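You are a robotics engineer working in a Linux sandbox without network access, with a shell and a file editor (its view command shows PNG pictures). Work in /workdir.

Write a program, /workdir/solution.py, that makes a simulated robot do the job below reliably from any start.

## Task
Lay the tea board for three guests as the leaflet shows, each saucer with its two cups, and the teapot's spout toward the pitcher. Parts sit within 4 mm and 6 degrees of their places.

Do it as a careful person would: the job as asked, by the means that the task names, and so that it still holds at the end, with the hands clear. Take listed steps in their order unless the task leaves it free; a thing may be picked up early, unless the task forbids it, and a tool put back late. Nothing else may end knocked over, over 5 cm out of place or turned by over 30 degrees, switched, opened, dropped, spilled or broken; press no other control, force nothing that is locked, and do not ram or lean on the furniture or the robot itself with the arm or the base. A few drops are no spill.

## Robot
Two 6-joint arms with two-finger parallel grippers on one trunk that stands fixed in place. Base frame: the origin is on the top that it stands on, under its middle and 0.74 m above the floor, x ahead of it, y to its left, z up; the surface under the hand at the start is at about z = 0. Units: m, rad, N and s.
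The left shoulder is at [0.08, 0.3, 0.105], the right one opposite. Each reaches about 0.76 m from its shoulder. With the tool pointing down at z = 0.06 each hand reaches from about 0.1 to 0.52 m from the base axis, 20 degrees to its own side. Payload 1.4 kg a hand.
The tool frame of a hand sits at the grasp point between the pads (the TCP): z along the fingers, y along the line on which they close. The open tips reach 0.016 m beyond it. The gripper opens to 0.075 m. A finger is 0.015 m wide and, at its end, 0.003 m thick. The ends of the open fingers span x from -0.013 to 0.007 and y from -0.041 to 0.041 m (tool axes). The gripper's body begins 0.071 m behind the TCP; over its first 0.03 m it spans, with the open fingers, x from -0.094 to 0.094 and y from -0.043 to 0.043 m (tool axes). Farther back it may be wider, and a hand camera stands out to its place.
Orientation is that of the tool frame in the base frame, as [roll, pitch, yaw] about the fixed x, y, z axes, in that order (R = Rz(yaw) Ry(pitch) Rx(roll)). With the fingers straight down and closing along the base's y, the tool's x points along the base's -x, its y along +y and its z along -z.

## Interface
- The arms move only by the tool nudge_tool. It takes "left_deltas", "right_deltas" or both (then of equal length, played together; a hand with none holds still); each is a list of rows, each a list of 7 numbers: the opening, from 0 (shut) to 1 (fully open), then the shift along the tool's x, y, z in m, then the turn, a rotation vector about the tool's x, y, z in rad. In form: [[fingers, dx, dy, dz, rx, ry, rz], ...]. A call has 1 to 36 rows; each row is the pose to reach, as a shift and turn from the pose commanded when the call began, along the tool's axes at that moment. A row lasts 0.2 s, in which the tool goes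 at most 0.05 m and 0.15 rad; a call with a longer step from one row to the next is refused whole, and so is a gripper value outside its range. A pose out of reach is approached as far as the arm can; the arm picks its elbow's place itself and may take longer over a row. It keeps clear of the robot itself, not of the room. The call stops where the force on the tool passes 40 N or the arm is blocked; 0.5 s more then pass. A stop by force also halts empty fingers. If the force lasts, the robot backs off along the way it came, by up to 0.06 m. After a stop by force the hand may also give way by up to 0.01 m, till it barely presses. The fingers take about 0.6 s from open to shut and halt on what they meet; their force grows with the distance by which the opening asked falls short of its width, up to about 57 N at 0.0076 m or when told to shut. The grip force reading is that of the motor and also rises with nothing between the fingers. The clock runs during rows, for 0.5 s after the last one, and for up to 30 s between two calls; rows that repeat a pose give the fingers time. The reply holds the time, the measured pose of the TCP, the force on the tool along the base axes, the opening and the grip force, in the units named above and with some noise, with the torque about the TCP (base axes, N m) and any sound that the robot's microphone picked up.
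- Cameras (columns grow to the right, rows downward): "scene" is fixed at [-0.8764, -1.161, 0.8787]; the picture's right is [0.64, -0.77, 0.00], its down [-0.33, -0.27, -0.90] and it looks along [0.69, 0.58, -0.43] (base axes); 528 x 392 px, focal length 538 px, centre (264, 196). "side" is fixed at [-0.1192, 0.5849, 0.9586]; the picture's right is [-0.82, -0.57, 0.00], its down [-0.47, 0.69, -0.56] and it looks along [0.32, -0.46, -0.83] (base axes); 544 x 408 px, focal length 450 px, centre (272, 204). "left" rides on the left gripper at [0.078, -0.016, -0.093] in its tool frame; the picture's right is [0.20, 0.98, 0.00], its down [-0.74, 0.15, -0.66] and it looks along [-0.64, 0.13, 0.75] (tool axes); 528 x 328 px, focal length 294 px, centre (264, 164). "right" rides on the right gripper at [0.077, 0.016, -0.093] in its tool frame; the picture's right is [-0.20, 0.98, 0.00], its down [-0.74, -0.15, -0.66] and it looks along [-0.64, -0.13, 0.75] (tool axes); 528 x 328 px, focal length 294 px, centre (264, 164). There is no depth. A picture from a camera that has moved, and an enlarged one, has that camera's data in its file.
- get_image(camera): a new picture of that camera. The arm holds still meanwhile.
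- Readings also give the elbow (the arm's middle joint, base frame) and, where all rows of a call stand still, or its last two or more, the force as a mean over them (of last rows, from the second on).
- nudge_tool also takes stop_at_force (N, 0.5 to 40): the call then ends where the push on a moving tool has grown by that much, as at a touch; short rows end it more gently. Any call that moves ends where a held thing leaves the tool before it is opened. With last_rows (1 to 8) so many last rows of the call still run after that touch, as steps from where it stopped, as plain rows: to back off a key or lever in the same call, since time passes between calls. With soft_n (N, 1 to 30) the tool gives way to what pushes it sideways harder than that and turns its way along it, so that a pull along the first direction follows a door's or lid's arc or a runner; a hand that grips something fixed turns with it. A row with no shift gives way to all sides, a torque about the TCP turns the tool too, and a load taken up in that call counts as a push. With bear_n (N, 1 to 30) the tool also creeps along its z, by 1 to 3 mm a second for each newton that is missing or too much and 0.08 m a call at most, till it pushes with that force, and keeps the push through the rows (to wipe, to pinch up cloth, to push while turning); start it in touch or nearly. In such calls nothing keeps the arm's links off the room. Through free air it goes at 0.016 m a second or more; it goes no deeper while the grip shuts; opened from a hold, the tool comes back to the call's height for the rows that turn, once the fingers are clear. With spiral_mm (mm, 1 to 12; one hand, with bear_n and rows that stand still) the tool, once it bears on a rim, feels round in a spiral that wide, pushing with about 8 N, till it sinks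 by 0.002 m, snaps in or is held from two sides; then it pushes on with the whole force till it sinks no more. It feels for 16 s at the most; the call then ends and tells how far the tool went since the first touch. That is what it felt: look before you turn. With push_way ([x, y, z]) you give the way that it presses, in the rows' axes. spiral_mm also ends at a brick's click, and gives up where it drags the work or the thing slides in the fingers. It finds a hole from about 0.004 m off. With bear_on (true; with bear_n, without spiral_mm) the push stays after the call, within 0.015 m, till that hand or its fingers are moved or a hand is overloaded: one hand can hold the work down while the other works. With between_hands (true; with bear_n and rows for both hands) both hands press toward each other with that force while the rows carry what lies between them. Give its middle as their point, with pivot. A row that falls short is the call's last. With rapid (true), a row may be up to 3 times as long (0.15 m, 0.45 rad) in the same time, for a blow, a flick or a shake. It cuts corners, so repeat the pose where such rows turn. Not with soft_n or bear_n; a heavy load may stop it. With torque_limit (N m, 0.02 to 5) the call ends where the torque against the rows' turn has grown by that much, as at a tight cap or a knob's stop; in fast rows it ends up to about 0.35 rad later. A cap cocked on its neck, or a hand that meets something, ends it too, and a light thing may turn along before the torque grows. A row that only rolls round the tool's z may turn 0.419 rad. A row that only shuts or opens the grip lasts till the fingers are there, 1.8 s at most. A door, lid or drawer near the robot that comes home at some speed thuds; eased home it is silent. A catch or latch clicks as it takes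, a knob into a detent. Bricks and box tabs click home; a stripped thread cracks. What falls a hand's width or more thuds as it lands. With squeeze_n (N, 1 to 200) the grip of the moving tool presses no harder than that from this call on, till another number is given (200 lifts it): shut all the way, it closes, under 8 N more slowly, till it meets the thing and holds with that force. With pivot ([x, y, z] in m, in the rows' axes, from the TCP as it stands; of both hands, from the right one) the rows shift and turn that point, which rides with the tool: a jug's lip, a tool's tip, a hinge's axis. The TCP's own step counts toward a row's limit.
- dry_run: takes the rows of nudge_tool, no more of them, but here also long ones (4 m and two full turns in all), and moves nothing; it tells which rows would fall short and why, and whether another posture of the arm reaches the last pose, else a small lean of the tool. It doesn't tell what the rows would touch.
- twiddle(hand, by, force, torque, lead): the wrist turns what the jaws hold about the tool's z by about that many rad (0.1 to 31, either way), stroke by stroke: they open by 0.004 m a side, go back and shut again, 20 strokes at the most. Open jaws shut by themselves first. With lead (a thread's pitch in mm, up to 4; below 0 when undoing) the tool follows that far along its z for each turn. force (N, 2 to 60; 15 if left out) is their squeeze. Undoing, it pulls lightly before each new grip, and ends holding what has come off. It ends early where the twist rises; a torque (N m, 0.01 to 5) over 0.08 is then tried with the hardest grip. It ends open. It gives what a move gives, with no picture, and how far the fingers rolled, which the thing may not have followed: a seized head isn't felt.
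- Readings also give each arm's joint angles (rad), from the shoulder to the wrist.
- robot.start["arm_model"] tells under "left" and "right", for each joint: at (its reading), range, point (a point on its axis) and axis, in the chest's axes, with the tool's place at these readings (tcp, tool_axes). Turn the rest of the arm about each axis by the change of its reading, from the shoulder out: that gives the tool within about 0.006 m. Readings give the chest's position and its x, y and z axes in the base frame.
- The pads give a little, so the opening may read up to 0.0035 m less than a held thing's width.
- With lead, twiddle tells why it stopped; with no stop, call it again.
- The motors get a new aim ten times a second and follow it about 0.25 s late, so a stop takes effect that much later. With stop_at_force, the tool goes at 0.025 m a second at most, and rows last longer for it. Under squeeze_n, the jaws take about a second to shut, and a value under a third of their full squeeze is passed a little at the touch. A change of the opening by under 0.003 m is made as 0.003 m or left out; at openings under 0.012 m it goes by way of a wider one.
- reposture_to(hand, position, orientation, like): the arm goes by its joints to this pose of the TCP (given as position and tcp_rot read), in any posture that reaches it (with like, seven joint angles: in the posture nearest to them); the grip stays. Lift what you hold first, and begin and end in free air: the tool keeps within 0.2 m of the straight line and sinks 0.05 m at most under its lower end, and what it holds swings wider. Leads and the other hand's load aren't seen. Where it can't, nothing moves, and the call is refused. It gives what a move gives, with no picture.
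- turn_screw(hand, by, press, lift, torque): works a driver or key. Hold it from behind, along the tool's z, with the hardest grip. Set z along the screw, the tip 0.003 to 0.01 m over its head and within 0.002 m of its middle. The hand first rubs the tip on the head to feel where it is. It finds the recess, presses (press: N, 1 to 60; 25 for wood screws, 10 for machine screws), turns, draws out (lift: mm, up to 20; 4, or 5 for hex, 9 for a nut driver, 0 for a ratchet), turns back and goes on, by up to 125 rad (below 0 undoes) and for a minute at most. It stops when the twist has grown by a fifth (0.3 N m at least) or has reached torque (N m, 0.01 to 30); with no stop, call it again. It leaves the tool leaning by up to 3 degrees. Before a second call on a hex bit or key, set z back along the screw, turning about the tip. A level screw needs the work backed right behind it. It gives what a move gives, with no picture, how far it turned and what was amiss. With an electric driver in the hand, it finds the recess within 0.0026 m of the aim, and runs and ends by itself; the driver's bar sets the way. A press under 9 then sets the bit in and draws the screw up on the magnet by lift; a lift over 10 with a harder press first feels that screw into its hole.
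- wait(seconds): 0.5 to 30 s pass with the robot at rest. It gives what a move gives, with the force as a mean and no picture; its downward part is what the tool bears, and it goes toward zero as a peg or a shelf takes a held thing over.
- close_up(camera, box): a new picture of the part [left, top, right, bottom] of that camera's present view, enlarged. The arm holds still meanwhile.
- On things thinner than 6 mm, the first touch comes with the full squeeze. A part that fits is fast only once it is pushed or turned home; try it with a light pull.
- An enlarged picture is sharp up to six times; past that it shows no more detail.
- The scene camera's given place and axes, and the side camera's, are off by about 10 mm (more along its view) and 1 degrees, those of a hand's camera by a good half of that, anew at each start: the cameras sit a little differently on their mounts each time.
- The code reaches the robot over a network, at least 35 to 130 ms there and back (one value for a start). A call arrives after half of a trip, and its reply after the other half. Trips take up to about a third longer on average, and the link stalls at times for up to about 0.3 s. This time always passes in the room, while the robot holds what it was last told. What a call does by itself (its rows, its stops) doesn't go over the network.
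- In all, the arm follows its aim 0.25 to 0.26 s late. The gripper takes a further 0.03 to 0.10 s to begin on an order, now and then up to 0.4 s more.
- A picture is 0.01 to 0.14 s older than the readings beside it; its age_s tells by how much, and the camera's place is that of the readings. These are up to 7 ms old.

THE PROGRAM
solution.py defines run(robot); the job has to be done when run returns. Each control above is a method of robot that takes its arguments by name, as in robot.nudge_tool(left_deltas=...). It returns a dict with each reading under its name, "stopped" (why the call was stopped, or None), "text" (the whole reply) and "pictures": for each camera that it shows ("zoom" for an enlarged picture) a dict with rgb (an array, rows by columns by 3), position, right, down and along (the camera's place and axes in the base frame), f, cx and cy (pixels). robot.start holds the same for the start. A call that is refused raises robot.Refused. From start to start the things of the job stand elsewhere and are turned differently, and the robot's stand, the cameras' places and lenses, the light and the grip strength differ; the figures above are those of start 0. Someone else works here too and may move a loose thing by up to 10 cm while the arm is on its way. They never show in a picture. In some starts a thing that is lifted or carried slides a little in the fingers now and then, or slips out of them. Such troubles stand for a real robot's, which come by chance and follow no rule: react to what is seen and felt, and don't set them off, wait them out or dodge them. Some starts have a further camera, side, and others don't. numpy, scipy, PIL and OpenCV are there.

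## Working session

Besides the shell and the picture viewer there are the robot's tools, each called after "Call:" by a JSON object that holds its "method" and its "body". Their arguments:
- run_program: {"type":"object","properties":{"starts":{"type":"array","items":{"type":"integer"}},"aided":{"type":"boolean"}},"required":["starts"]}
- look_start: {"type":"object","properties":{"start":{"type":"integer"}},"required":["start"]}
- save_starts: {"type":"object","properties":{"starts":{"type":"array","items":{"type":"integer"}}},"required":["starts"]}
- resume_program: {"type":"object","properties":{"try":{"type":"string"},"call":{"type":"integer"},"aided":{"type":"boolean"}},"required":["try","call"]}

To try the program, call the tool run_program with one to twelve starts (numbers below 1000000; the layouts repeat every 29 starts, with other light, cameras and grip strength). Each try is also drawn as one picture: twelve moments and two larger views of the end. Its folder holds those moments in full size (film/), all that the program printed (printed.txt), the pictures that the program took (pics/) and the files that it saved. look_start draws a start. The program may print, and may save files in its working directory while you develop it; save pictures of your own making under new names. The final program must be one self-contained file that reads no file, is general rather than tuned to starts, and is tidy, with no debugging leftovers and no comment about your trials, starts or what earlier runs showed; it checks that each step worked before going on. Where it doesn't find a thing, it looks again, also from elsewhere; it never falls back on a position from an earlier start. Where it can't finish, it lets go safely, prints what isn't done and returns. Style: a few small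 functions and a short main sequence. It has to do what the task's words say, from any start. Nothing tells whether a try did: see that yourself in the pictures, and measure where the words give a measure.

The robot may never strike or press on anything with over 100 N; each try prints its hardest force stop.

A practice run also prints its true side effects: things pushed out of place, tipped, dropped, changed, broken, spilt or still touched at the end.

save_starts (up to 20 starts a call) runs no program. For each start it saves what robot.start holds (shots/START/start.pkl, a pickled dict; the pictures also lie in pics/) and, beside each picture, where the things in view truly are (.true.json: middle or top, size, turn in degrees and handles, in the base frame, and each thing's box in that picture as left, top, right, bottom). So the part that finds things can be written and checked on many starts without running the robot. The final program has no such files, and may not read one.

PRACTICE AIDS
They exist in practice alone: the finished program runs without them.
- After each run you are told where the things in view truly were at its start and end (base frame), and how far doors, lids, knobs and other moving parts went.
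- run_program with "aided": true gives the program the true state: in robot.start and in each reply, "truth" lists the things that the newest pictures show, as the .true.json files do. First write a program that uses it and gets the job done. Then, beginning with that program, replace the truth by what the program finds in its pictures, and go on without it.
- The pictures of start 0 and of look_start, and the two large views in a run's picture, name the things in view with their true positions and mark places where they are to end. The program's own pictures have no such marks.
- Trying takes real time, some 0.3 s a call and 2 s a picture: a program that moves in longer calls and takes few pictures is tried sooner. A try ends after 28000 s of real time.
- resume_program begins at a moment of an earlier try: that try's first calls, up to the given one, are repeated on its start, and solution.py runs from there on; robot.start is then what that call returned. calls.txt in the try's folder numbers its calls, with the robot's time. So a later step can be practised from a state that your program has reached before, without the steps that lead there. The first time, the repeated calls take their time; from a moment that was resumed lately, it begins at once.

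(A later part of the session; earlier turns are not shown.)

```bash
cd /workdir/dev; ls src; cat src/p6_world.py
```

```text
p1_math.py
p2_shapes.py
p2b_models.py
p3_kin.py
p4_vision.py
p5_filter.py
p6_world.py
p7_arm.py
p8_plan.py
p9_job.py
# ---------------------------------------------------------------- the things

@dataclass
class Kind:
    """How a part is held and seated (mm), and what looks alike in it."""
    width: float = 0      # between the fingers
    depth: float = 0      # how far it sinks into its seat
    holds: tuple = ()     # where the fingertips take it as it rests, best first: (along its length, height)
    lean: float = 0       # by how many degrees the fingers may be out of level as they take it
    sides: int = 24       # from how many sides it can be taken
    ways: int = 1         # in how many turns it looks and fits alike; 0 for any
    faces: int = 1        # how many turns can be mistaken for one another
    drop: float = 0       # how far above its seat it is let go
    stick: float = 0      # for what rests lying: how far its middle is from its foot
    hollows: tuple = ()   # where fingertips can drag it: (along its length, height)
    waist: tuple = ()     # where else it can be taken when it has toppled: (width, height)
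    squeeze: float = 20   # how hard it is held (N)

    @cached_property
    def rest(self):
        """Its pose when it rests on the table at the origin."""
        lying = shift(z=6 * MM) @ spin(Y_AXIS, -np.pi / 2) @ shift(z=-self.stick * MM)
        return lying if self.stick else np.eye(4)

    @cached_property
    def turns(self):
        """The turns that can be mistaken for one another, along its own axes."""
        return inv(self.rest) @ spin(Z_AXIS, np.linspace(0, 2 * np.pi, self.faces, endpoint=False)) @ self.rest

    @cached_property
    def alike(self):
        """The turns that make no difference."""
        return spin(Z_AXIS, np.linspace(0, 2 * np.pi, self.ways or 1, endpoint=False))

    @cached_property
    def flats(self):
        """The turns in which it is held and fits alike: a stick's handle and its hole are square."""
        return spin(Z_AXIS, np.arange(4) * QUARTER) if self.stick else self.alike

    def tells_apart(self, pose, other):
        """Whether two poses are clearly turned against each other, in a way that makes a difference."""
        axes = [0, 2] if self.ways else [2]
        return (inv(pose) @ other @ self.alike)[:, axes, axes].min(1).max() < 0.95

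    @property
    def open_gap(self):
        return min((self.width + (11 if self.stick else 16)) * MM, FULL_GAP)

    @property
    def free_gap(self):
        return min((self.width + (24 if self.stick else 14)) * MM, FULL_GAP)

    def grips(self, leans=(0,)):
        """The hand's poses on it and their drawbacks. Those in one column hold it alike."""
        tilt, turn = np.arange(-45, 71, 5) * DEG, np.linspace(0, 2 * np.pi, self.sides, endpoint=False)[:, None]
        slide, tips = np.transpose(self.holds)[..., None, None] * MM
        lean = np.reshape(leans, (-1, 1, 1, 1, 1)) * self.lean * DEG
        height = np.maximum(tips, 1.2 * MM + (self.open_gap / 2 + 3 * MM) * np.abs(np.sin(lean)))
        height = height + 6.7 * MM * np.cos(tilt) + 6 * MM * np.abs(np.sin(tilt))
        grips = flat(slide, 0, height, turn) @ spin(X_AXIS, lean) @ spin(Y_AXIS, np.pi - tilt) @ inv(PINCH)
        grips = self.alike[:, None, None, None] @ inv(self.rest) @ grips
        drawback = 10 * np.abs(slide - slide[0]) + 0.6 * (tips > tips[0]) + 4 * np.abs(lean)
        rows = len(leans) * (self.ways or self.sides)
        return grips.reshape(rows, -1, 4, 4), np.broadcast_to(drawback, grips.shape[:-2]).reshape(rows, -1)

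    def shuts_on(self, shape, grips):
        """Whether the fingers get from open to their hold without meeting a wider part of it."""
        fingers = np.vstack([finger_points(gap) for gap in ((self.width + 5) * MM, self.open_gap)])
        return shape.distance(moved(grips, fingers)).min(-1) > 0

    def clasps(self, shape):
        """The ways to take it along each of its axes when it has toppled: (its kind as taken that way, grips)."""
        around = spin(X_AXIS, [[0], [np.pi]]) @ spin(Y_AXIS, np.arange(0, 360, 10) * DEG) @ inv(PINCH)
        turns = np.linspace(0, np.pi, self.sides // 2, endpoint=False)[:, None, None]
        (_, tips), (length, _, tallness) = self.holds[0], (shape.high - shape.low) / MM
        ways = [(tallness, shift(*shape.middle) @ spin(X_AXIS, np.pi / 2) @ around)]
        for width, height in filter(None, ((self.width, tips + 5), self.waist)):
            across = inv(self.rest) @ flat(0, 0, height * MM, turns) @ around
            ways += [(width, across)] + [(length, spin(Z_AXIS, np.pi / 2) @ across)] * (self.sides == 2)
        if self.stick:
            ways.append((self.width, self.flats[:, None] @ self.grips()[0][0]))
        for width, grips in ways:
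            if width < 68:
                kind = replace(self, width=width, squeeze=40)
                yield kind, grips[kind.shuts_on(shape, grips)]


FULL_GAP, QUARTER = 0.075, np.pi / 2
PINCH, TIP = shift(z=9 * MM), shift(0.6 * MM, 0, 15.7 * MM)
KINDS = {
    "board": Kind(faces=2),
    "pan": Kind(58, 17, ((0, 23), (25, 23)), lean=6, sides=2, ways=2, hollows=((0, 3.4),), waist=(58, 14), squeeze=40),
    "grate": Kind(58, 6, ((0, 8.3), (25, 8.3)), lean=5, sides=2, ways=2, hollows=((0, 13),), waist=(58, 8), squeeze=40),
    "teapot": Kind(52, 4.5, ((0, 51), (0, 54)), faces=6, waist=(43, -2)),
    "infuser": Kind(52, 38, ((0, 39), (0, 41)), ways=0, waist=(42.6, 20)),
    "lid": Kind(14, 7, ((0, 20), (0, 24)), ways=0, waist=(52, 8.5)),
    "pitcher": Kind(57, 5, ((0, 52), (0, 59)), faces=10, waist=(57, 32)),
    "strainer": Kind(58, 7, ((0, 11.5), (0, 13.5)), ways=0, hollows=((0, 3.3),), waist=(58, 9.5)),
    "block": Kind(30, 11, ((0, 35), (16, 35), (0, 43)), lean=14, sides=2, ways=2, waist=(30, 22), squeeze=45),
    "scoop": Kind(12, 40, ((24, 2.5), (7, 2.5), (33, 2.5), (-5, 2.5)), lean=16, sides=2, faces=2, drop=22, stick=69,
                  hollows=((0, 12),)),
    "brush": Kind(12, 40, ((3, 2.5), (-14, 2.5)), lean=16, sides=2, ways=4, faces=2, drop=22, stick=48,
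                  hollows=((0, 12),)),
    "saucer": Kind(50, 4.5, ((0, 7.5), (-22, 7.5), (22, 7.5)), lean=5, sides=2, faces=2,
                   hollows=((22, 9.2), (-27, 9.2)), waist=(50, 4), squeeze=40),
    "aroma cup": Kind(31, 5, ((0, 37), (0, 44)), lean=10, ways=0, waist=(31, 25)),
    "tasting cup": Kind(46, 5, ((0, 20), (0, 24)), ways=0, hollows=((0, 7),), waist=(45, 17)),
}
IN_FINGERS = np.array([1.2 * MM, 0.5 * MM, 1.2 * MM, 1.2 * DEG, 2.5 * DEG, 1.2 * DEG])
ON_TABLE = np.array([1.2 * MM, 1.2 * MM, 0, 0, 0, 2.5 * DEG])
ON_SEAT, FALLEN = spread(1 * MM, 1.2 * DEG), spread(1.2 * MM, 2.5 * DEG)
IN_SEAT = np.array([0.4 * MM, 0.4 * MM, 0.2 * MM, 0.2 * DEG, 0.2 * DEG, 1 * DEG])


class Thing(Frame):
    """A part with its pose, and the seat on another part where it belongs."""

    def __init__(self, filter, name, colour, support=None, place=None):
        super().__init__(filter, np.eye(4), np.zeros(6))
        self.name, self.colour, self.support, self.place = name, colour, support, place
        model = next(key for key in SHAPES if name.endswith(key))
        self.shape, self.tinted, self.kind = SHAPES[model], TINTED.get(model, SHAPES[model]), KINDS[model]
        self.known = self.placed = self.held = self.fallen = self.lingers = False
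        self.seen_at, self.twist = None, 0

    @property
    def seat(self):
        """Its place on its support, where for a while it may have to stand `twist` quarter turns off."""
        return self.place @ spin(Z_AXIS, self.twist * QUARTER)

    @property
    def target(self):
        return self.support.pose @ self.seat

    @property
    def stack(self):
        """The parts that are to be under it."""
        return [self.support, *self.support.stack] if self.support.support else []

    @property
    def stray(self):
        """How far it is to the side of its place on the board, by the play of its seat and of all under it."""
        lowest_first = [*self.stack[::-1], self]
        place = np.linalg.multi_dot([lowest_first[0].support.pose, *(part.seat for part in lowest_first)])
        return (self.pose - place)[:2] @ [0, 0, self.kind.depth * MM, 1]

    @property
    def middle(self):
        return moved(self.pose, self.shape.middle[None])[0]

    @property
    def face(self):
        """Which of its flats is on top."""
        return max(self.kind.flats, key=lambda turn: (self.pose @ turn @ inv(self.kind.rest))[2, 2].round(6))

    @property
    def up(self):
        """Where the side points that would be on top if it rested."""
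        return (self.pose @ self.face @ inv(self.kind.rest))[:3, 2]

    @property
    def rolled(self):
        """Whether it lies on another of its flats than when it rests, or stands turned in its seat."""
        return bool(self.twist if self.parent else self.kind.tells_apart(np.eye(4), self.face))

    @property
    def toppled(self):
        return self.parent is None and self.up[2] < np.cos(25 * DEG)

    @property
    def way_up(self):
        """How far it has to rise to be clear of what it stands on or in."""
        return 0.015 + (self.kind.depth * MM if self.parent else 0.02 * self.fallen)

    def resting(self, face):
        """Its pose when it lies on the table at the origin, with one of its flats on top."""
        pose = self.kind.rest @ inv(face)
        return shift(z=-moved(pose, self.shape.skin)[:, 2].min(initial=0)) @ pose

    def fits(self, allowance=1.0, height=0.0):
        """Whether it is in its seat, or that high over it."""
        miss = np.abs(step_of(inv(self.target @ shift(z=height)) @ self.pose))
        lifted = miss[2] + miss[3:5] @ self.shape.foot[::-1]
        errors = np.hypot(*miss[:2]), lifted, np.hypot(*miss[3:5]), miss[5] * (self.kind.ways > 0)
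        return (errors < allowance * spread(2.8 * MM, 3.5 * DEG)[1:5]).all()

    def is_seated(self, allowance=1.0):
        in_seat = self.known and self.parent is self.support and self.fits(allowance)
        return in_seat and np.linalg.norm(self.stray) < 3.5 * MM * allowance

    def play(self):
        """The covariance of a small chance shift, as far as what bears it lets it go."""
        if self.held:
            return about(inv(self.local) @ PINCH, IN_FINGERS)
        if self.parent:
            return about(np.eye(4), IN_SEAT if self.placed else ON_SEAT)
        if self.fallen:
            return about(shift(*self.shape.middle), FALLEN * np.r_[[1] * 5, self.kind.ways > 0])
        return about(inv(self.kind.rest), ON_TABLE * np.r_[[1] * 5, self.kind.ways > 0])

    def turn(self, turn):
        """Takes it to be turned another way."""
        self.local = self.local @ turn
        self.filter.replace(self.span, adjoint(inv(turn)) @ np.eye(len(self.filter.cov))[self.span])

    def hold(self, hand, level, grip):
        """Fixes it to a hand that has taken it near the grip `level`, which is like `grip`, and has squared it."""
        miss = step_of(inv(self.pose @ level @ PINCH) @ hand.pose @ PINCH) * [1, 0, 1, 0, 1, 0]
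        self.parent, self.local = hand, PINCH @ inv(grip @ PINCH @ pose_of(miss))
        self.held, self.placed, self.fallen = True, False, False
        self.filter.reset(self.span, self.play())

    def release(self, support):
        """Leaves it on its support, or else on the table."""
        pose, self.held = self.pose, False
        if support:
            self.bed()
        elif self.lie_at(pose, FALLEN).up[2] > np.cos(10 * DEG) and not self.rolled:
            self.rest_at(pose, ON_TABLE)

    def rest_at(self, pose, sigma):
        """Takes it to rest on the table, near a pose."""
        spot = max(pose @ self.kind.alike @ inv(self.kind.rest), key=lambda spot: spot[2, 2].round(3))
        self.parent, self.local, self.fallen = None, flat(*spot[:2, 3], 0, heading(spot)) @ self.kind.rest, False
        sigma = sigma * np.r_[[1] * 5, self.kind.ways > 0] + spread(0.2 * MM, 0.002)
        self.filter.reset(self.span, about(inv(self.kind.rest), sigma))
        return self

    def lie_at(self, pose, sigma):
        """Takes it to have fallen, and to lie on anything, near a pose."""
        self.parent, self.local, self.fallen = None, pose, True
        self.filter.reset(self.span, about(inv(pose) @ shift(*self.middle), sigma))
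        return self

    def bed(self):
        """Takes it to lie in its seat; a round seat leaves it its turn."""
        turn = heading(inv(self.target) @ self.pose) * (self.kind.sides > 2)
        self.parent, self.local = self.support, self.seat @ spin(Z_AXIS, turn)
        self.filter.reset(self.span, about(np.eye(4), 1.6 * IN_SEAT))

    def lose(self):
        """Marks it as one to be looked for. Unless it was in the hand, it may well linger where it was."""
        self.seen_at = self.local = self.pose
        self.lingers = not self.held
        self.parent, self.known, self.placed, self.held = None, False, False, False


def table_setting(filter):
    """The board and its parts, in the leaflet's order."""
    things = {"board": Thing(filter, "board", RED)}

    def add(name, colour, support, x=0.0, y=0.0, z=0.0, yaw=0.0):
        things[name] = Thing(filter, name, colour, things[support], flat(x * MM, y * MM, z * MM, yaw * DEG))

    add("pan", GREY, "board", 42, 25, 8, -90)
    add("grate", YELLOW, "pan", z=23.7)
    add("teapot", RED, "grate", z=13)
    add("infuser", GREY, "teapot", z=22.8)
    add("lid", RED, "infuser", z=41)
    add("pitcher", YELLOW, "board", 42, -118, 20, 90)
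    add("strainer", RED, "pitcher", z=58.8)
    add("block", RED, "board", 42, 140, 14)
    add("scoop", YELLOW, "block", 18, z=10, yaw=180)
    add("brush", YELLOW, "block", -18, z=10)
    guests = (("green", GREEN, 113), ("white", GREY, 0), ("blue", BLUE, -113))
    for guest, colour, y in guests:
        add(f"{guest} saucer", colour, "board", -60, y, 20.5, -90)
    for cup, x in (("aroma cup", -27), ("tasting cup", 22)):
        for guest, colour, _ in guests:
            add(f"{guest} {cup}", colour, f"{guest} saucer", x, z=9.2)
    return things


# ---------------------------------------------------------------- seeing

CELL = 5 * MM
GROUND = np.mgrid[-0.2:0.9:CELL, -1:1:CELL, 0:1].T[0]
LEVELS = np.arange(0.005, 0.14, 0.01)
ANYWHERE = np.array([0.1, 0.1, 0, 0, 0, 1.0])
GUESSED = np.array([7 * MM, 7 * MM, 0, 0, 0, 0.2])
TUMBLED = np.array([6 * MM, 6 * MM, 10 * MM, 0.25, 0.25, 0.25])
TUMBLES = np.array([[spin(Z_AXIS, yaw * DEG) @ spin(Y_AXIS, tilt * DEG) @ spin(Z_AXIS, roll * DEG)
                     for roll in (0, 90, 180, 270)]
                    for tilt in (0, 55, 90, 125, 180) for yaw in range(0, 360 if tilt % 180 else 90, 30)])
BLOCK_TOP = np.array([(-18, 0, 50), (0, 0, 50), (18, 0, 50)]) * MM
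ASTRAY = np.diag(spread(2.5 * MM, 0.5 * DEG) ** 2)


def footprint(shape, pose, cell, size):
    """The shape from above, in a square picture centred on the origin."""
    mask = np.zeros((size, size), np.uint8)
< truncated lines 303-480 >
..., merits = np.transpose([outcome[view] for view in views])
            options.append((merits * np.minimum(1.3 * shown / (counts + 1), 1), turn, shifts, self.filter.save()))
        scores = np.array([np.average(np.maximum(merits, 0.5), weights=weights) for merits, *_ in options])
        turned, shifts = np.transpose([(turn is not same, shifts) for _, turn, shifts, _ in options])
        scores[1:] *= scores[1:] > (0.7 if scores[0] > 0.55 else 0.6)
        if scores.max() < scores[turned == 0].max() + 0.03:
            scores -= turned + 0.032 * np.sqrt(shifts)
        merits, *_, state = options[scores.argmax()]
        seen = np.average(merits, weights=weights) > 0.5
        self.filter.load(state if seen else start)
        note("track", thing, seen, counts, options, scores.argmax(), start)
        views[0].anchored |= seen and not thing.held
        if seen and anew and thing.shape is SHAPES["pitcher"]:
            self.find_lip(views, thing)
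        return bool(seen) if seen or counts.sum() > (60 if thing.support else 250) else None

    def guesses(self, view, thing):
        """Spots where a patch of the thing's colour and outline lies on bare table: (score, pose in the room)."""
        own, bare = view.colours == thing.colour, view.colours == TABLE
        evidence = np.dstack([1.0 * own - bare, 2.0 * bare - 1])
        evidence[view.silhouette(self.screens(view, thing))] = 0, 0.6
        level = moved(thing.kind.rest, thing.shape.skin)[:, 2].max() * 0.6
        ground = from_above(view, evidence, level, (0, 0.3))
        coloured = ground[..., 0] > 0
        bulky = ndimage.binary_opening(coloured, iterations=1 + int(thing.kind.width / 20))
        ground[overlong(coloured, thing) & ~(bulky & ~overlong(bulky, thing)), 0] = 0
        left, top, width, height = cv2.boundingRect((ground[..., 0] > 0.9).astype(np.uint8))
        if not width:
            return []
        size = int(thing.shape.radius / CELL) + 5
        box = np.s_[max(top - size, 0):top + height + size, max(left - size, 0):left + width + size]
        yaws, scores = np.arange(0, np.pi, np.pi / 16) if thing.kind.ways else [0.0], []
        for yaw in yaws:
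            inside = footprint(thing.tinted, spin(Z_AXIS, yaw) @ thing.kind.rest, CELL, 2 * size + 1)
            ring = cv2.dilate(inside, np.ones((7, 7))) - cv2.dilate(inside, np.ones((3, 3)))
            fill, clear = (cv2.filter2D(ground[box][..., k], -1, mask / mask.sum(), borderType=cv2.BORDER_CONSTANT)
                           for k, mask in enumerate((inside, ring)))
            scores.append((fill > 0.1) * (fill + clear))
        best, turn = np.max(scores, 0), np.argmax(scores, 0)
        peaks = (best > 0.7) & (best == cv2.dilate(best, np.ones((size, size))))
        return [(best[i, j], flat(*GROUND[box][i, j], yaws[turn[i, j]]) @ thing.kind.rest)
                for i, j in np.argwhere(peaks)]

    def votes(self, thing, views):
        """For each cell of the ground's grid, at each level, how many views show the thing's colour unexplained."""
        votes = 0
        for view in views:
            hidden = view.silhouette(screen for screen in self.screens(view, thing) if screen[0] not in SHAPES.values())
            parts = {other: (other.shape, view.room @ other.pose) for other in self.known(but=thing) if other.support}
            alike = view.silhouette(parts[other] for other in parts if other.colour == thing.colour)
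            own = (view.colours == thing.colour) & ((thing.colour != RED) | (view.hues[0] > 0.3))
            evidence = own * np.where(ndimage.binary_dilation(alike, iterations=5), 0.5, 1)
            evidence = (evidence - (~own & ~view.silhouette(parts.values()))) * ~hidden
            votes += np.dstack([from_above(view, evidence, level, 0) for level in LEVELS])
        return votes

    def patches(self, thing, views):
        """Points where the views agree on a patch of the thing's colour that nothing known explains."""
        agreed = self.votes(thing, views) > 0.55 * len(views)
        blobs = ndimage.value_indices(ndimage.label(agreed)[0], ignore_value=0).values()
        blobs = [np.c_[GROUND[i, j, :2], LEVELS[k]][k < k.min() + 7] for i, j, k in blobs]
        longest = 2.6 * thing.shape.radius + 0.09
        blobs = [blob for blob in blobs if len(blob) > 20 and np.ptp(blob, axis=0).max() < longest]
        return [blob.mean(0) for blob in sorted(blobs, key=len, reverse=True)[:4]]

    def most_telling(self, thing, views, point):
        """The three views that show the most of the thing's colour, unexplained, round a point."""
        around = np.linalg.norm((GROUND - point)[..., :2], axis=-1) < thing.shape.radius
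        views = [view for view in views if view.contains(moved(view.room, point[None])).all()]
        return sorted(views, key=lambda view: -self.votes(thing, [view])[around, :5].clip(0).sum())[:3]

    def tumbles(self, thing, views, point):
        """Poses in which a thing may lie at a point; for a stick, those that run through most of its colour."""
        turns = TUMBLES[:, :4 if thing.kind.ways else 1].reshape(-1, 4, 4)
        poses = shift(*point) @ turns
        if thing.kind.stick:
            lines = likeliest_lines(self.votes(thing, views), point, np.ptp(thing.shape.skin[:, 2]))
            poses = (lines[:, None, None] @ spin(Y_AXIS, [[0], [np.pi]]) @ thing.kind.flats).reshape(-1, 4, 4)
        return poses @ shift(*-thing.shape.middle)

    def clues(self, thing, views):
        """Points at which the thing seems to stand, or where its colour shows."""
        standing = sorted(self.candidates(thing, views), key=lambda candidate: -candidate[0])
        points = [moved(inv(view.room) @ seen, thing.shape.middle[None])[0]
                  for merit, _, view, seen in standing if merit > 0.12]
        points = (self.patches(thing, views) if thing.support else []) + points
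        return [point for k, point in enumerate(points) if is_apart(point, points[:k], 0.03)]

    def try_pose(self, view, thing):
        """Fits the thing near a guessed pose: (merit, pose in the room)."""
        seen, prior = self.expected(view, thing, thing.shape)
        fit = fit_edges(view, thing.shape, seen, prior, self.screens(view, thing))
        if not fit:
            return 0.0, thing.local
        seen = seen @ pose_of(fit.step)
        shown = fit.count / (len(view.edges(thing.shape, seen, [])[0]) + 1)
        shown *= view.contains(moved(seen, thing.shape.skin)).mean()
        return fit.hits * min(1, 0.6 + 0.5 * shown), thing.local @ pose_of(fit.step)

    def verify(self, views, thing):
        """How well the views bear out the thing's pose, by its edges and its colour."""
        counts, merits = [10], [0]
        for view in views:
            if fit := self.measure(view, thing):
                fill, spill = self.colour_match(view, thing, fit)
                counts.append(fit.count)
                merits.append(fit.hits - 0.5 * (1 - fill) - 1.3 * spill)
        return np.average(merits, weights=counts), sum(counts)

    def candidates(self, thing, views):
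        """The likeliest places of the thing on the table: (merit, thing, view, pose in that camera's frame)."""
        guesses = []
        for _, pose, view in sorted(((*g, v) for v in views for g in self.guesses(v, thing)), key=lambda g: -g[0]):
            if len(guesses) < 6 and sum(np.linalg.norm((pose - other)[:3, 3]) < 0.04 for other, _ in guesses) < 2:
                guesses.append((pose, view))
        for guess, view in guesses:
            merit, pose = best_of(self.try_pose(view, thing.rest_at(guess @ turn, GUESSED))
                                  for turn in thing.kind.turns)
            if merit > 0.45:
                yield self.verify(views, thing.rest_at(pose, GUESSED / 3))[0], thing, view, view.room @ pose

    def find(self, things, views, least=0.25):
        """Looks for the things anywhere on the table; a spot goes to the one that fits it best."""
        found = [candidate for thing in things for candidate in self.candidates(thing, views)]
        for merit, thing, view, seen in sorted(found, key=lambda candidate: -candidate[0]):
            pose = inv(view.room) @ seen
            middle = moved(pose, thing.shape.middle[None])
            taken = any(np.linalg.norm(middle - other.middle) < 0.03 for other in self.known())
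            taken |= any(shape.distance(moved(inv(place), middle)) < 3 * MM for shape, place in self.solids())
            note("find", view, thing, merit, thing.known, taken, pose)
            if merit > least and not thing.known and not taken:
                self.settle(view, thing, pose)
                shown = {other: other.contains(moved(other.room @ pose, thing.shape.skin)).sum() for other in views}
                self.refine(sorted((other for other in views if other is not view), key=shown.get, reverse=True), thing)

    def credit(self, views, thing):
        """How many edges speak for the thing's pose; fewer if it reaches into something, or its holes don't show."""
        merit, count = self.verify(views, thing)
        points = moved(thing.pose, thing.shape.skin)
        gaps = [other.shape.distance(moved(inv(other.pose), points)) for other in self.known(but=thing)]
        merit += 25 * min(np.min([points[:, 2], *gaps]) + 4 * MM, 0)
        merit += np.mean([holes_show(view, thing) for view in views])
        note("fallen", thing, merit, count)
        return (merit - 0.4) * count

    def identify(self, thing, views, points):
        """Looks whether the thing stands, or lies any way at one of the points; the pose with most credit counts."""
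        start = self.filter.save()
        self.find([thing], views, 0.35)
        if not thing.support:
            return
        favour = 1.11 if thing.kind.stick else 1.25
        options = [(35, start), (favour * self.credit(views, thing) if thing.known else 0, self.filter.save())]
        self.filter.load(start)
        for poses, k in product([self.tumbles(thing, views, point) for point in points], range(len(views))):
            self.filter.load(start)
            fits = [self.try_pose(views[k], thing.lie_at(pose, TUMBLED)) for pose in poses]
            for _ in range(4):
                pose = best_of(fits)[1]
                fits = [(merit * thing.kind.tells_apart(pose, other), other) for merit, other in fits]
                self.filter.load(start)
                self.refine(views[k:] + views[:k], thing.lie_at(pose, TUMBLED / 2))
                thing.known = True
                options.append((self.credit(views, thing), self.filter.save()))
        self.filter.load(best_of(options)[1])

    def find_lip(self, views, thing):
        """Turns the pitcher's estimate to where its rim shows the lip, which is too slight to stand out in a fit."""
        turns = spin(Z_AXIS, np.arange(-30, 31, 3) * DEG)
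        hits = np.zeros(len(turns))
        for view in views:
            if fit := self.measure(view, thing):
                pose = view.room @ thing.pose @ pose_of(fit.step * [1, 1, 1, 1, 1, 0])
                hits += rim_hits(view, thing.shape, pose, turns, self.screens(view, thing))
        note("lip", hits)
        if hits.max() > hits[9:12].max() + 3:
            thing.turn(turns[hits.argmax()])
            thing.loosen(np.diag([0, 0, 0, 0, 0, 2.5 * DEG]) ** 2)

    def find_seated(self, thing, views):
        """Looks whether a lost thing is on its seat. If nothing stands on it, its colour has to show there too."""
        for view in views:
            self.track([view], self.things["board"])
        start = self.filter.save()
        thing.parent, thing.local = thing.support, thing.seat
        self.filter.reset(thing.span, thing.play() * 9)
        seen = self.track(views, thing, anew=True)
        fits = [(fit.count, fit.hits, self.colour_match(view, thing, fit)[0])
                for view in views if (fit := self.measure(view, thing)) and fit.count > 40]
        counts, hits, fills = np.reshape(fits, (-1, 3)).T
        note("seated", thing, seen, fits)
        if self.top_of(thing) is not thing:
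            thing.known = seen is not False
        elif seen and fits:
            hits, fills = np.average([hits, fills], axis=1, weights=counts)
            thing.known = hits > (0.66 if len(fits) > 1 else 0.8) and fills > 0.35
        if not thing.known:
            self.filter.load(start)

    def settle(self, view, thing, pose):
        """Takes a pose that was fitted in the view as that of a thing at rest on the table."""
        thing.rest_at(pose, ANYWHERE)
        thing.known = True
        seen = view.room @ pose
        fit = fit_edges(view, thing.shape, seen, np.diag(spread(0.3 * MM, 0.005) ** 2), self.screens(view, thing))
        if fit:
            fit.pull += fit.info @ step_of(inv(thing.local) @ pose)
            self.accept(view, thing, thing.shape, fit)

    def find_leaflet(self, views):
        """Adds the leaflet as an obstacle, by the line behind the board where its white foot meets the table."""
        white = 0
        for view in views:
            paper = 1.0 * np.isin(view.colours, (GREY, BLUE)) - (view.colours == TABLE)
            white += from_above(view, paper * ~view.silhouette(self.screens(view, None)), 0, 0)
        board = self.things["board"].pose
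        x, y, _ = np.moveaxis(moved(inv(board), GROUND), -1, 0)
        behind = (np.abs(x - 0.25) < 0.15) & (np.abs(y) < 0.2)
        yaws, scores = heading(board) + np.arange(-12, 13) * DEG, []
        for yaw in yaws:
            x, y, _ = np.moveaxis(moved(spin(Z_AXIS, -yaw), np.mgrid[-50:51, -50:51, 0:1].T[0] * CELL), -1, 0)
            line = (np.abs(x) < 0.012) * (np.abs(y) < 0.24) * np.where((x > 0) & (np.abs(y) < 0.21), 1.0, -1.0)
            scores.append(cv2.filter2D(np.clip(white, -1, 1), -1, line) * behind)
        turn, i, j = np.unravel_index(np.argmax(scores), np.shape(scores))
        note("leaflet", np.max(scores))
        self.fixtures.append((LEAFLET, flat(*GROUND[i, j], yaws[turn])))

    def check_fingers(self, arm):
        """Locates the camera on its hand by the fingers that its first picture shows."""
        view = View(arm.camera, arm.camera.first, [arm])
        for side, finger in arm.fingers.items():
            pose, prior = self.expected(view, finger, FINGERS[side])
            fit = fit_edges(view, FINGERS[side], pose, prior, [(PALM, inv(arm.camera.local))])
            if fit and fit.hits > 0.5:
                self.accept(view, finger, FINGERS[side], fit)


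def fit_doubt(view, shape, pose):
    """The covariance that is left in a perfect fit, by flaws of the model and of the picture."""
    sight = shape.middle - inv(pose)[:3, 3]
    distance = np.linalg.norm(sight)
    blur = 0.15 * MM + 0.25 * distance / view.focal
    cov = np.diag(spread(blur, 1.5 * blur / shape.radius) ** 2)
    cov[:3, :3] += np.outer(sight, sight) * (blur / shape.radius) ** 2
    centre = adjoint(shift(*shape.middle))
    return centre @ cov @ centre.T
```

```bash
cd /workdir/dev; sed -n 300,482p src/p6_world.py; cat t45.py; cat t44.py
```

```text
def overlong(mask, thing):
    """The patches of a mask on the ground's grid that are too long to be the thing."""
    _, blobs, sizes, _ = cv2.connectedComponentsWithStats(mask.astype(np.uint8))
    return mask & (np.hypot(*sizes.T[2:4]) * CELL > 2.6 * thing.shape.radius + 0.06)[blobs]


def holes_show(view, thing):
    """A bonus if the view shows the block's holes dark where they should be, a penalty if it doesn't."""
    pose = view.room @ thing.pose
    mouths = moved(pose, BLOCK_TOP)
    if thing.shape is not SHAPES["block"] or unit(mouths[1]) @ pose[:3, 2] > -0.25 or not view.contains(mouths).all():
        return 0.0
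    columns, rows = np.round(view.pixels(mouths)).astype(int).T
    first, between, second = tones(view.rgb)[rows, columns, 0]
    return 0.1 if between - max(first, second) > 0.15 else -0.4


def rim_hits(view, shape, pose, turns, screens):
    """For each turn of the pitcher, how many points of its rim near the expected lip would lie on edges."""
    shares, counts, patch = [], [], Patch(view, np.clip(view.pixels(moved(pose, shape.skin)), 0, view.size), 20)
    for turn in turns:
        points, tangents = view.edges(shape, pose @ turn, screens)
        x, y, z = moved(turn, points).T
        rim = (np.abs(np.arctan2(y, x)) < 1) & (z > 55 * MM)
        if rim.sum() < 6:
            return 0
        offset, clear = patch.match(*view.linearise(pose @ turn, points[rim], tangents[rim])[:2], 1.2)
        shares.append(np.mean(np.minimum(2 * clear, 1) * np.exp(-offset ** 2)))
        counts.append(rim.sum())
    return np.multiply(shares, np.mean(counts))


def from_above(view, image, level, beyond):
    """A picture of the view's size, laid onto the ground's grid at a height."""
    points = moved(view.room, GROUND + [0, 0, level])
    at = np.where(view.contains(points)[..., None], view.pixels(points), -9).astype(np.float32)
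    return cv2.remap(image.astype(np.float32), at, None, cv2.INTER_LINEAR, borderValue=beyond)


def likeliest_lines(votes, point, span):
    """The three distinct lines near a point that gather the most votes, as poses of their middles with z along them."""
    corner, cell = GROUND[0, 0] + [0, 0, LEVELS[0]], np.array([CELL, CELL, LEVELS[1] - LEVELS[0]])
    middles = np.mgrid[-0.05:0.051:CELL, -0.05:0.051:CELL, 0.006:0.13:CELL].reshape(3, -1).T + point * [1, 1, 0]
    yaw, tilt = np.mgrid[0:360:6, 10:91:8].reshape(2, -1) * DEG
    turns = spin(Z_AXIS, yaw) @ spin(Y_AXIS, tilt)

    def votes_at(points):
        cells = np.moveaxis(((points - corner) / cell)[..., [1, 0, 2]], -1, 0)
        return np.where(points[..., 2] > 0, ndimage.map_coordinates(votes, cells, order=1, mode="nearest"), -9)

    middles = middles[np.argsort(-votes_at(middles))[:300]]
    points = middles[:, None, None] + turns[:, None, :3, 2] * np.linspace(-0.45, 0.45, 10)[:, None] * span
    scores, lines = votes_at(points).mean(-1) - 3 * middles[:, 2:], []
    for _ in range(3):
        i, j = np.unravel_index(scores.argmax(), scores.shape)
        lines.append(shift(*middles[i]) @ turns[j])
        scores[np.abs(points - points[i, j]).max((-1, -2)) < 0.015] = -np.inf
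    return np.array(lines)


class World:
    """What is known of the things, and how pictures add to it."""

    def __init__(self):
        self.filter = Filter()
        self.things = table_setting(self.filter)
        self.fixtures = [(FOOT, shift(0.06, y)) for y in (-0.3, 0.3)] + [(POLE, np.eye(4))]

    def known(self, but=None):
        return [thing for thing in self.things.values() if thing.known and thing is not but]

    def solids(self, but=None):
        return self.fixtures + [(thing.shape, thing.pose) for thing in self.known(but)]

    def obstacles(self, but=None):
        lost = [thing for thing in self.things.values() if thing.lingers and not thing.known]
        return self.solids(but) + [(thing.shape, thing.seen_at) for thing in lost]

    def near(self, point, also):
        """The things worth a look from a point, the largest first."""
        ranges = {thing: np.linalg.norm(thing.middle - point) - thing.shape.radius for thing in self.known()}
        near = [thing for thing in sorted(ranges, key=ranges.get)[:7] if ranges[thing] < 0.2]
        return sorted((thing for thing in ranges if thing in near or thing in also), key=lambda t: -t.shape.radius)

    def due(self):
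        """The part to work on: one that has fallen, or else the first that is not in place."""
        waiting = [thing for thing in self.things.values() if thing.support and not thing.placed]
        return max(waiting, key=lambda part: part.fallen and (part.toppled or not part.rolled))

    def top_of(self, thing):
        """The thing itself if nothing stands on it, else what has to come off first."""
        return next((self.top_of(other) for other in self.known() if other.parent is thing), thing)

    def neighbour(self, thing):
        """What has to go first to make room round a thing; parts in their seats go only for one that has fallen."""
        points = moved(thing.pose, thing.shape.skin)
        gaps = {other: other.shape.distance(moved(inv(other.pose), points)).min() for other in self.known(but=thing)
                if other.support and (thing.fallen or not other.placed)}
        return next((self.top_of(other) for other in sorted(gaps, key=gaps.get) if gaps[other] < 0.05), thing)

    def screens(self, view, thing):
        """Whatever else may hide the thing, in the camera's frame."""
        room = view.room
        others = self.solids(but=thing) + [screen for arm, _, gap in view.stances for screen in arm.screens(gap)]
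        return [(shape, room @ pose) for shape, pose in others]

    def expected(self, view, frame, shape):
        """A shape's pose in the camera's frame, and that pose's covariance."""
        pose, rows = view.room @ frame.pose, frame.motion_from(view.camera)
        return pose, rows @ self.filter.cov @ rows.T + fit_doubt(view, shape, pose)

    def accept(self, view, frame, shape, fit):
        """Corrects all estimates by a fit that began at the frame's expected pose."""
        soften = np.linalg.inv(np.eye(6) + fit.info @ fit_doubt(view, shape, view.room @ frame.pose))
        self.filter.update(frame.motion_from(view.camera), soften @ fit.info, soften @ fit.pull)

    def colour_match(self, view, thing, fit):
        """How much of the thing's fitted outline has its colour, and how much of that patch spills over."""
        pose, screens = view.room @ thing.pose @ pose_of(fit.step), self.screens(view, thing)
        depth = np.linalg.norm(moved(pose, thing.shape.middle[None]))
        nearer = [(s, T) for s, T in screens if np.linalg.norm(moved(T, s.middle[None])) + s.radius / 2 < depth
                  or s is PALM or s in FINGER_SCREENS.values()]
        outline, own = view.silhouette([(thing.tinted, pose)]), view.colours == thing.colour
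        inside = outline & ~view.silhouette(nearer)
        blobs = cv2.connectedComponents((own & (inside | ~view.silhouette(screens))).astype(np.uint8))[1]
        spill = np.sum(np.isin(blobs, blobs[inside & own]) & ~outline)
        return np.sum(inside & own) / (inside.sum() + 1), spill / (inside.sum() + spill + 1)

    def measure(self, view, thing):
        """Fits the thing's edges near where it is expected; None if the view shows too little of it."""
        pose, prior = self.expected(view, thing, thing.shape)
        if not view.contains(moved(pose, thing.shape.skin)).any():
            return None
        fit = fit_edges(view, thing.shape, pose, 2 * prior, self.screens(view, thing))
        if fit:
            fit.surprise = fit.step @ np.linalg.solve(prior, fit.step)
        return fit

    def refine(self, views, thing):
        """Corrects the estimates by each view that bears them out: the count of edges and the merit in each."""
        outcome = {}
        for view in views:
            fit = self.measure(view, thing)
            telling = fit and fit.count > 16 * np.log(fit.doubt)
            outcome[view] = (fit.count, fit.hits - max(fit.surprise - 12, 0) / 150) if telling else (0, 0)
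            if outcome[view][1] > 0.5:
                self.accept(view, thing, thing.shape, fit)
        return outcome

    def track(self, views, thing, anew=False):
        """Refines the thing's pose; anew, also which way it faces. True if it is seen, False if it is missed."""
        start, (same, *others) = self.filter.save(), thing.kind.turns
        counts, merits = np.transpose(list(self.refine(views, thing).values()))
        if not counts.any():
            return None
        weights, options = np.minimum(counts, 150), [(merits, same, 0, self.filter.save())]
        doubtful = bool(counts.sum() > 60 and (anew or merits[counts > 0].min() < 0.78))
        telling = np.flatnonzero(counts > 0.4 * weights.max())
        leaders = {telling[0], telling[merits[telling].argmin()]}
        trials = [*product([same], (2.5, 6), leaders)] * doubtful + [(turn, 5, telling[0]) for turn in others] * anew
        for turn, shifts, first in trials:
            self.filter.load(start)
            thing.turn(turn)
            thing.loosen(thing.play() * shifts ** 2)
            for arm, *_ in views[0].stances:
                arm.hand.loosen(ASTRAY * (not thing.held and not views[0].anchored))
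            outcome = self.refine(views[first:] + views[:first], thing)
            shown, merits = np.transpose([outcome[view] for view in views])
            options.append((merits * np.minimum(1.3 * shown / (counts + 1), 1), turn, shifts, self.filter.save()))
        scores = np.array([np.average(np.maximum(merits, 0.5), weights=weights) for merits, *_ in options])
        turned, shifts = np.transpose([(turn is not same, shifts) for _, turn, shifts, _ in options])
        scores[1:] *= scores[1:] > (0.7 if scores[0] > 0.55 else 0.6)
        if scores.max() < scores[turned == 0].max() + 0.03:
            scores -= turned + 0.032 * np.sqrt(shifts)
        merits, *_, state = options[scores.argmax()]
        seen = np.average(merits, weights=weights) > 0.5
        self.filter.load(state if seen else start)
        note("track", thing, seen, counts, options, scores.argmax(), start)
        views[0].anchored |= seen and not thing.held
        if seen and anew and thing.shape is SHAPES["pitcher"]:
            self.find_lip(views, thing)
from t39 import *
def stats(W,t,V):
    R=[(f.count,f.hits,*W.colour_match(v,t,f)) for v in V if (f:=W.measure(v,t))]
    return np.array(R).reshape(-1,4)
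for run,call,most,c in (('042_start4004',360,66,[.278,.364,.025]),('042_start4004',254,15,[.152,-.025,.025])):
    job,t,V,tr=bank(run,call,most); W=job.world; c=np.array(c); print(run,t.name,len(V))
    for k in range(0,len(V)-2,3):
        G=V[k:k+3]; S=W.filter.save()
        for m,_,v,seen in list(W.candidates(t,G)):
            W.filter.load(S); pose=inv(v.room)@seen; W.settle(v,t,pose); W.refine([o for o in G if o is not v],t); R=stats(W,t,G)
            if len(R): print(' ','TRUE ' if np.linalg.norm(t.middle-c)<.015 else 'false',G[0].call,f'{m:.2f}',np.round(t.middle[:2]*1e3),' '.join(f'{a:.0f}/{b:.2f}/{c_:.2f}/{d:.2f}' for a,b,c_,d in R),flush=True)
            t.known=False
        W.filter.load(S)
from t39 import *
run,call,last='/workdir/runs/'+sys.argv[1],int(sys.argv[2]),int(sys.argv[3]); s=next(s for s in pickles(run+'/searches.pkl') if s['call']==call)
stub=Stub(run,last); job=restore(stub,s['state']); t=job.world.things[s['name']]; stub.k=call
job.busy={a.side:a for a in job.arms}[s['state']['busy']] if s['state']['busy'] else None
pv,pc,pi=job.views_of,job.world.clues,job.world.identify
def vo(p,n): print('aim',np.round(p*1e3),n,'from',stub.k); return pv(p,n)
def cl(t,V): C=pc(t,V); print('   clues',len(V),stub.k,[np.round(c*1e3).astype(int).tolist() for c in C]); return C
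def idn(t,V,P): pi(t,V,P); print('   identify',len(V),t.known)
job.views_of,job.world.clues,job.world.identify=vo,cl,idn
try: job.search(t)
except Done: print('diverged')
```

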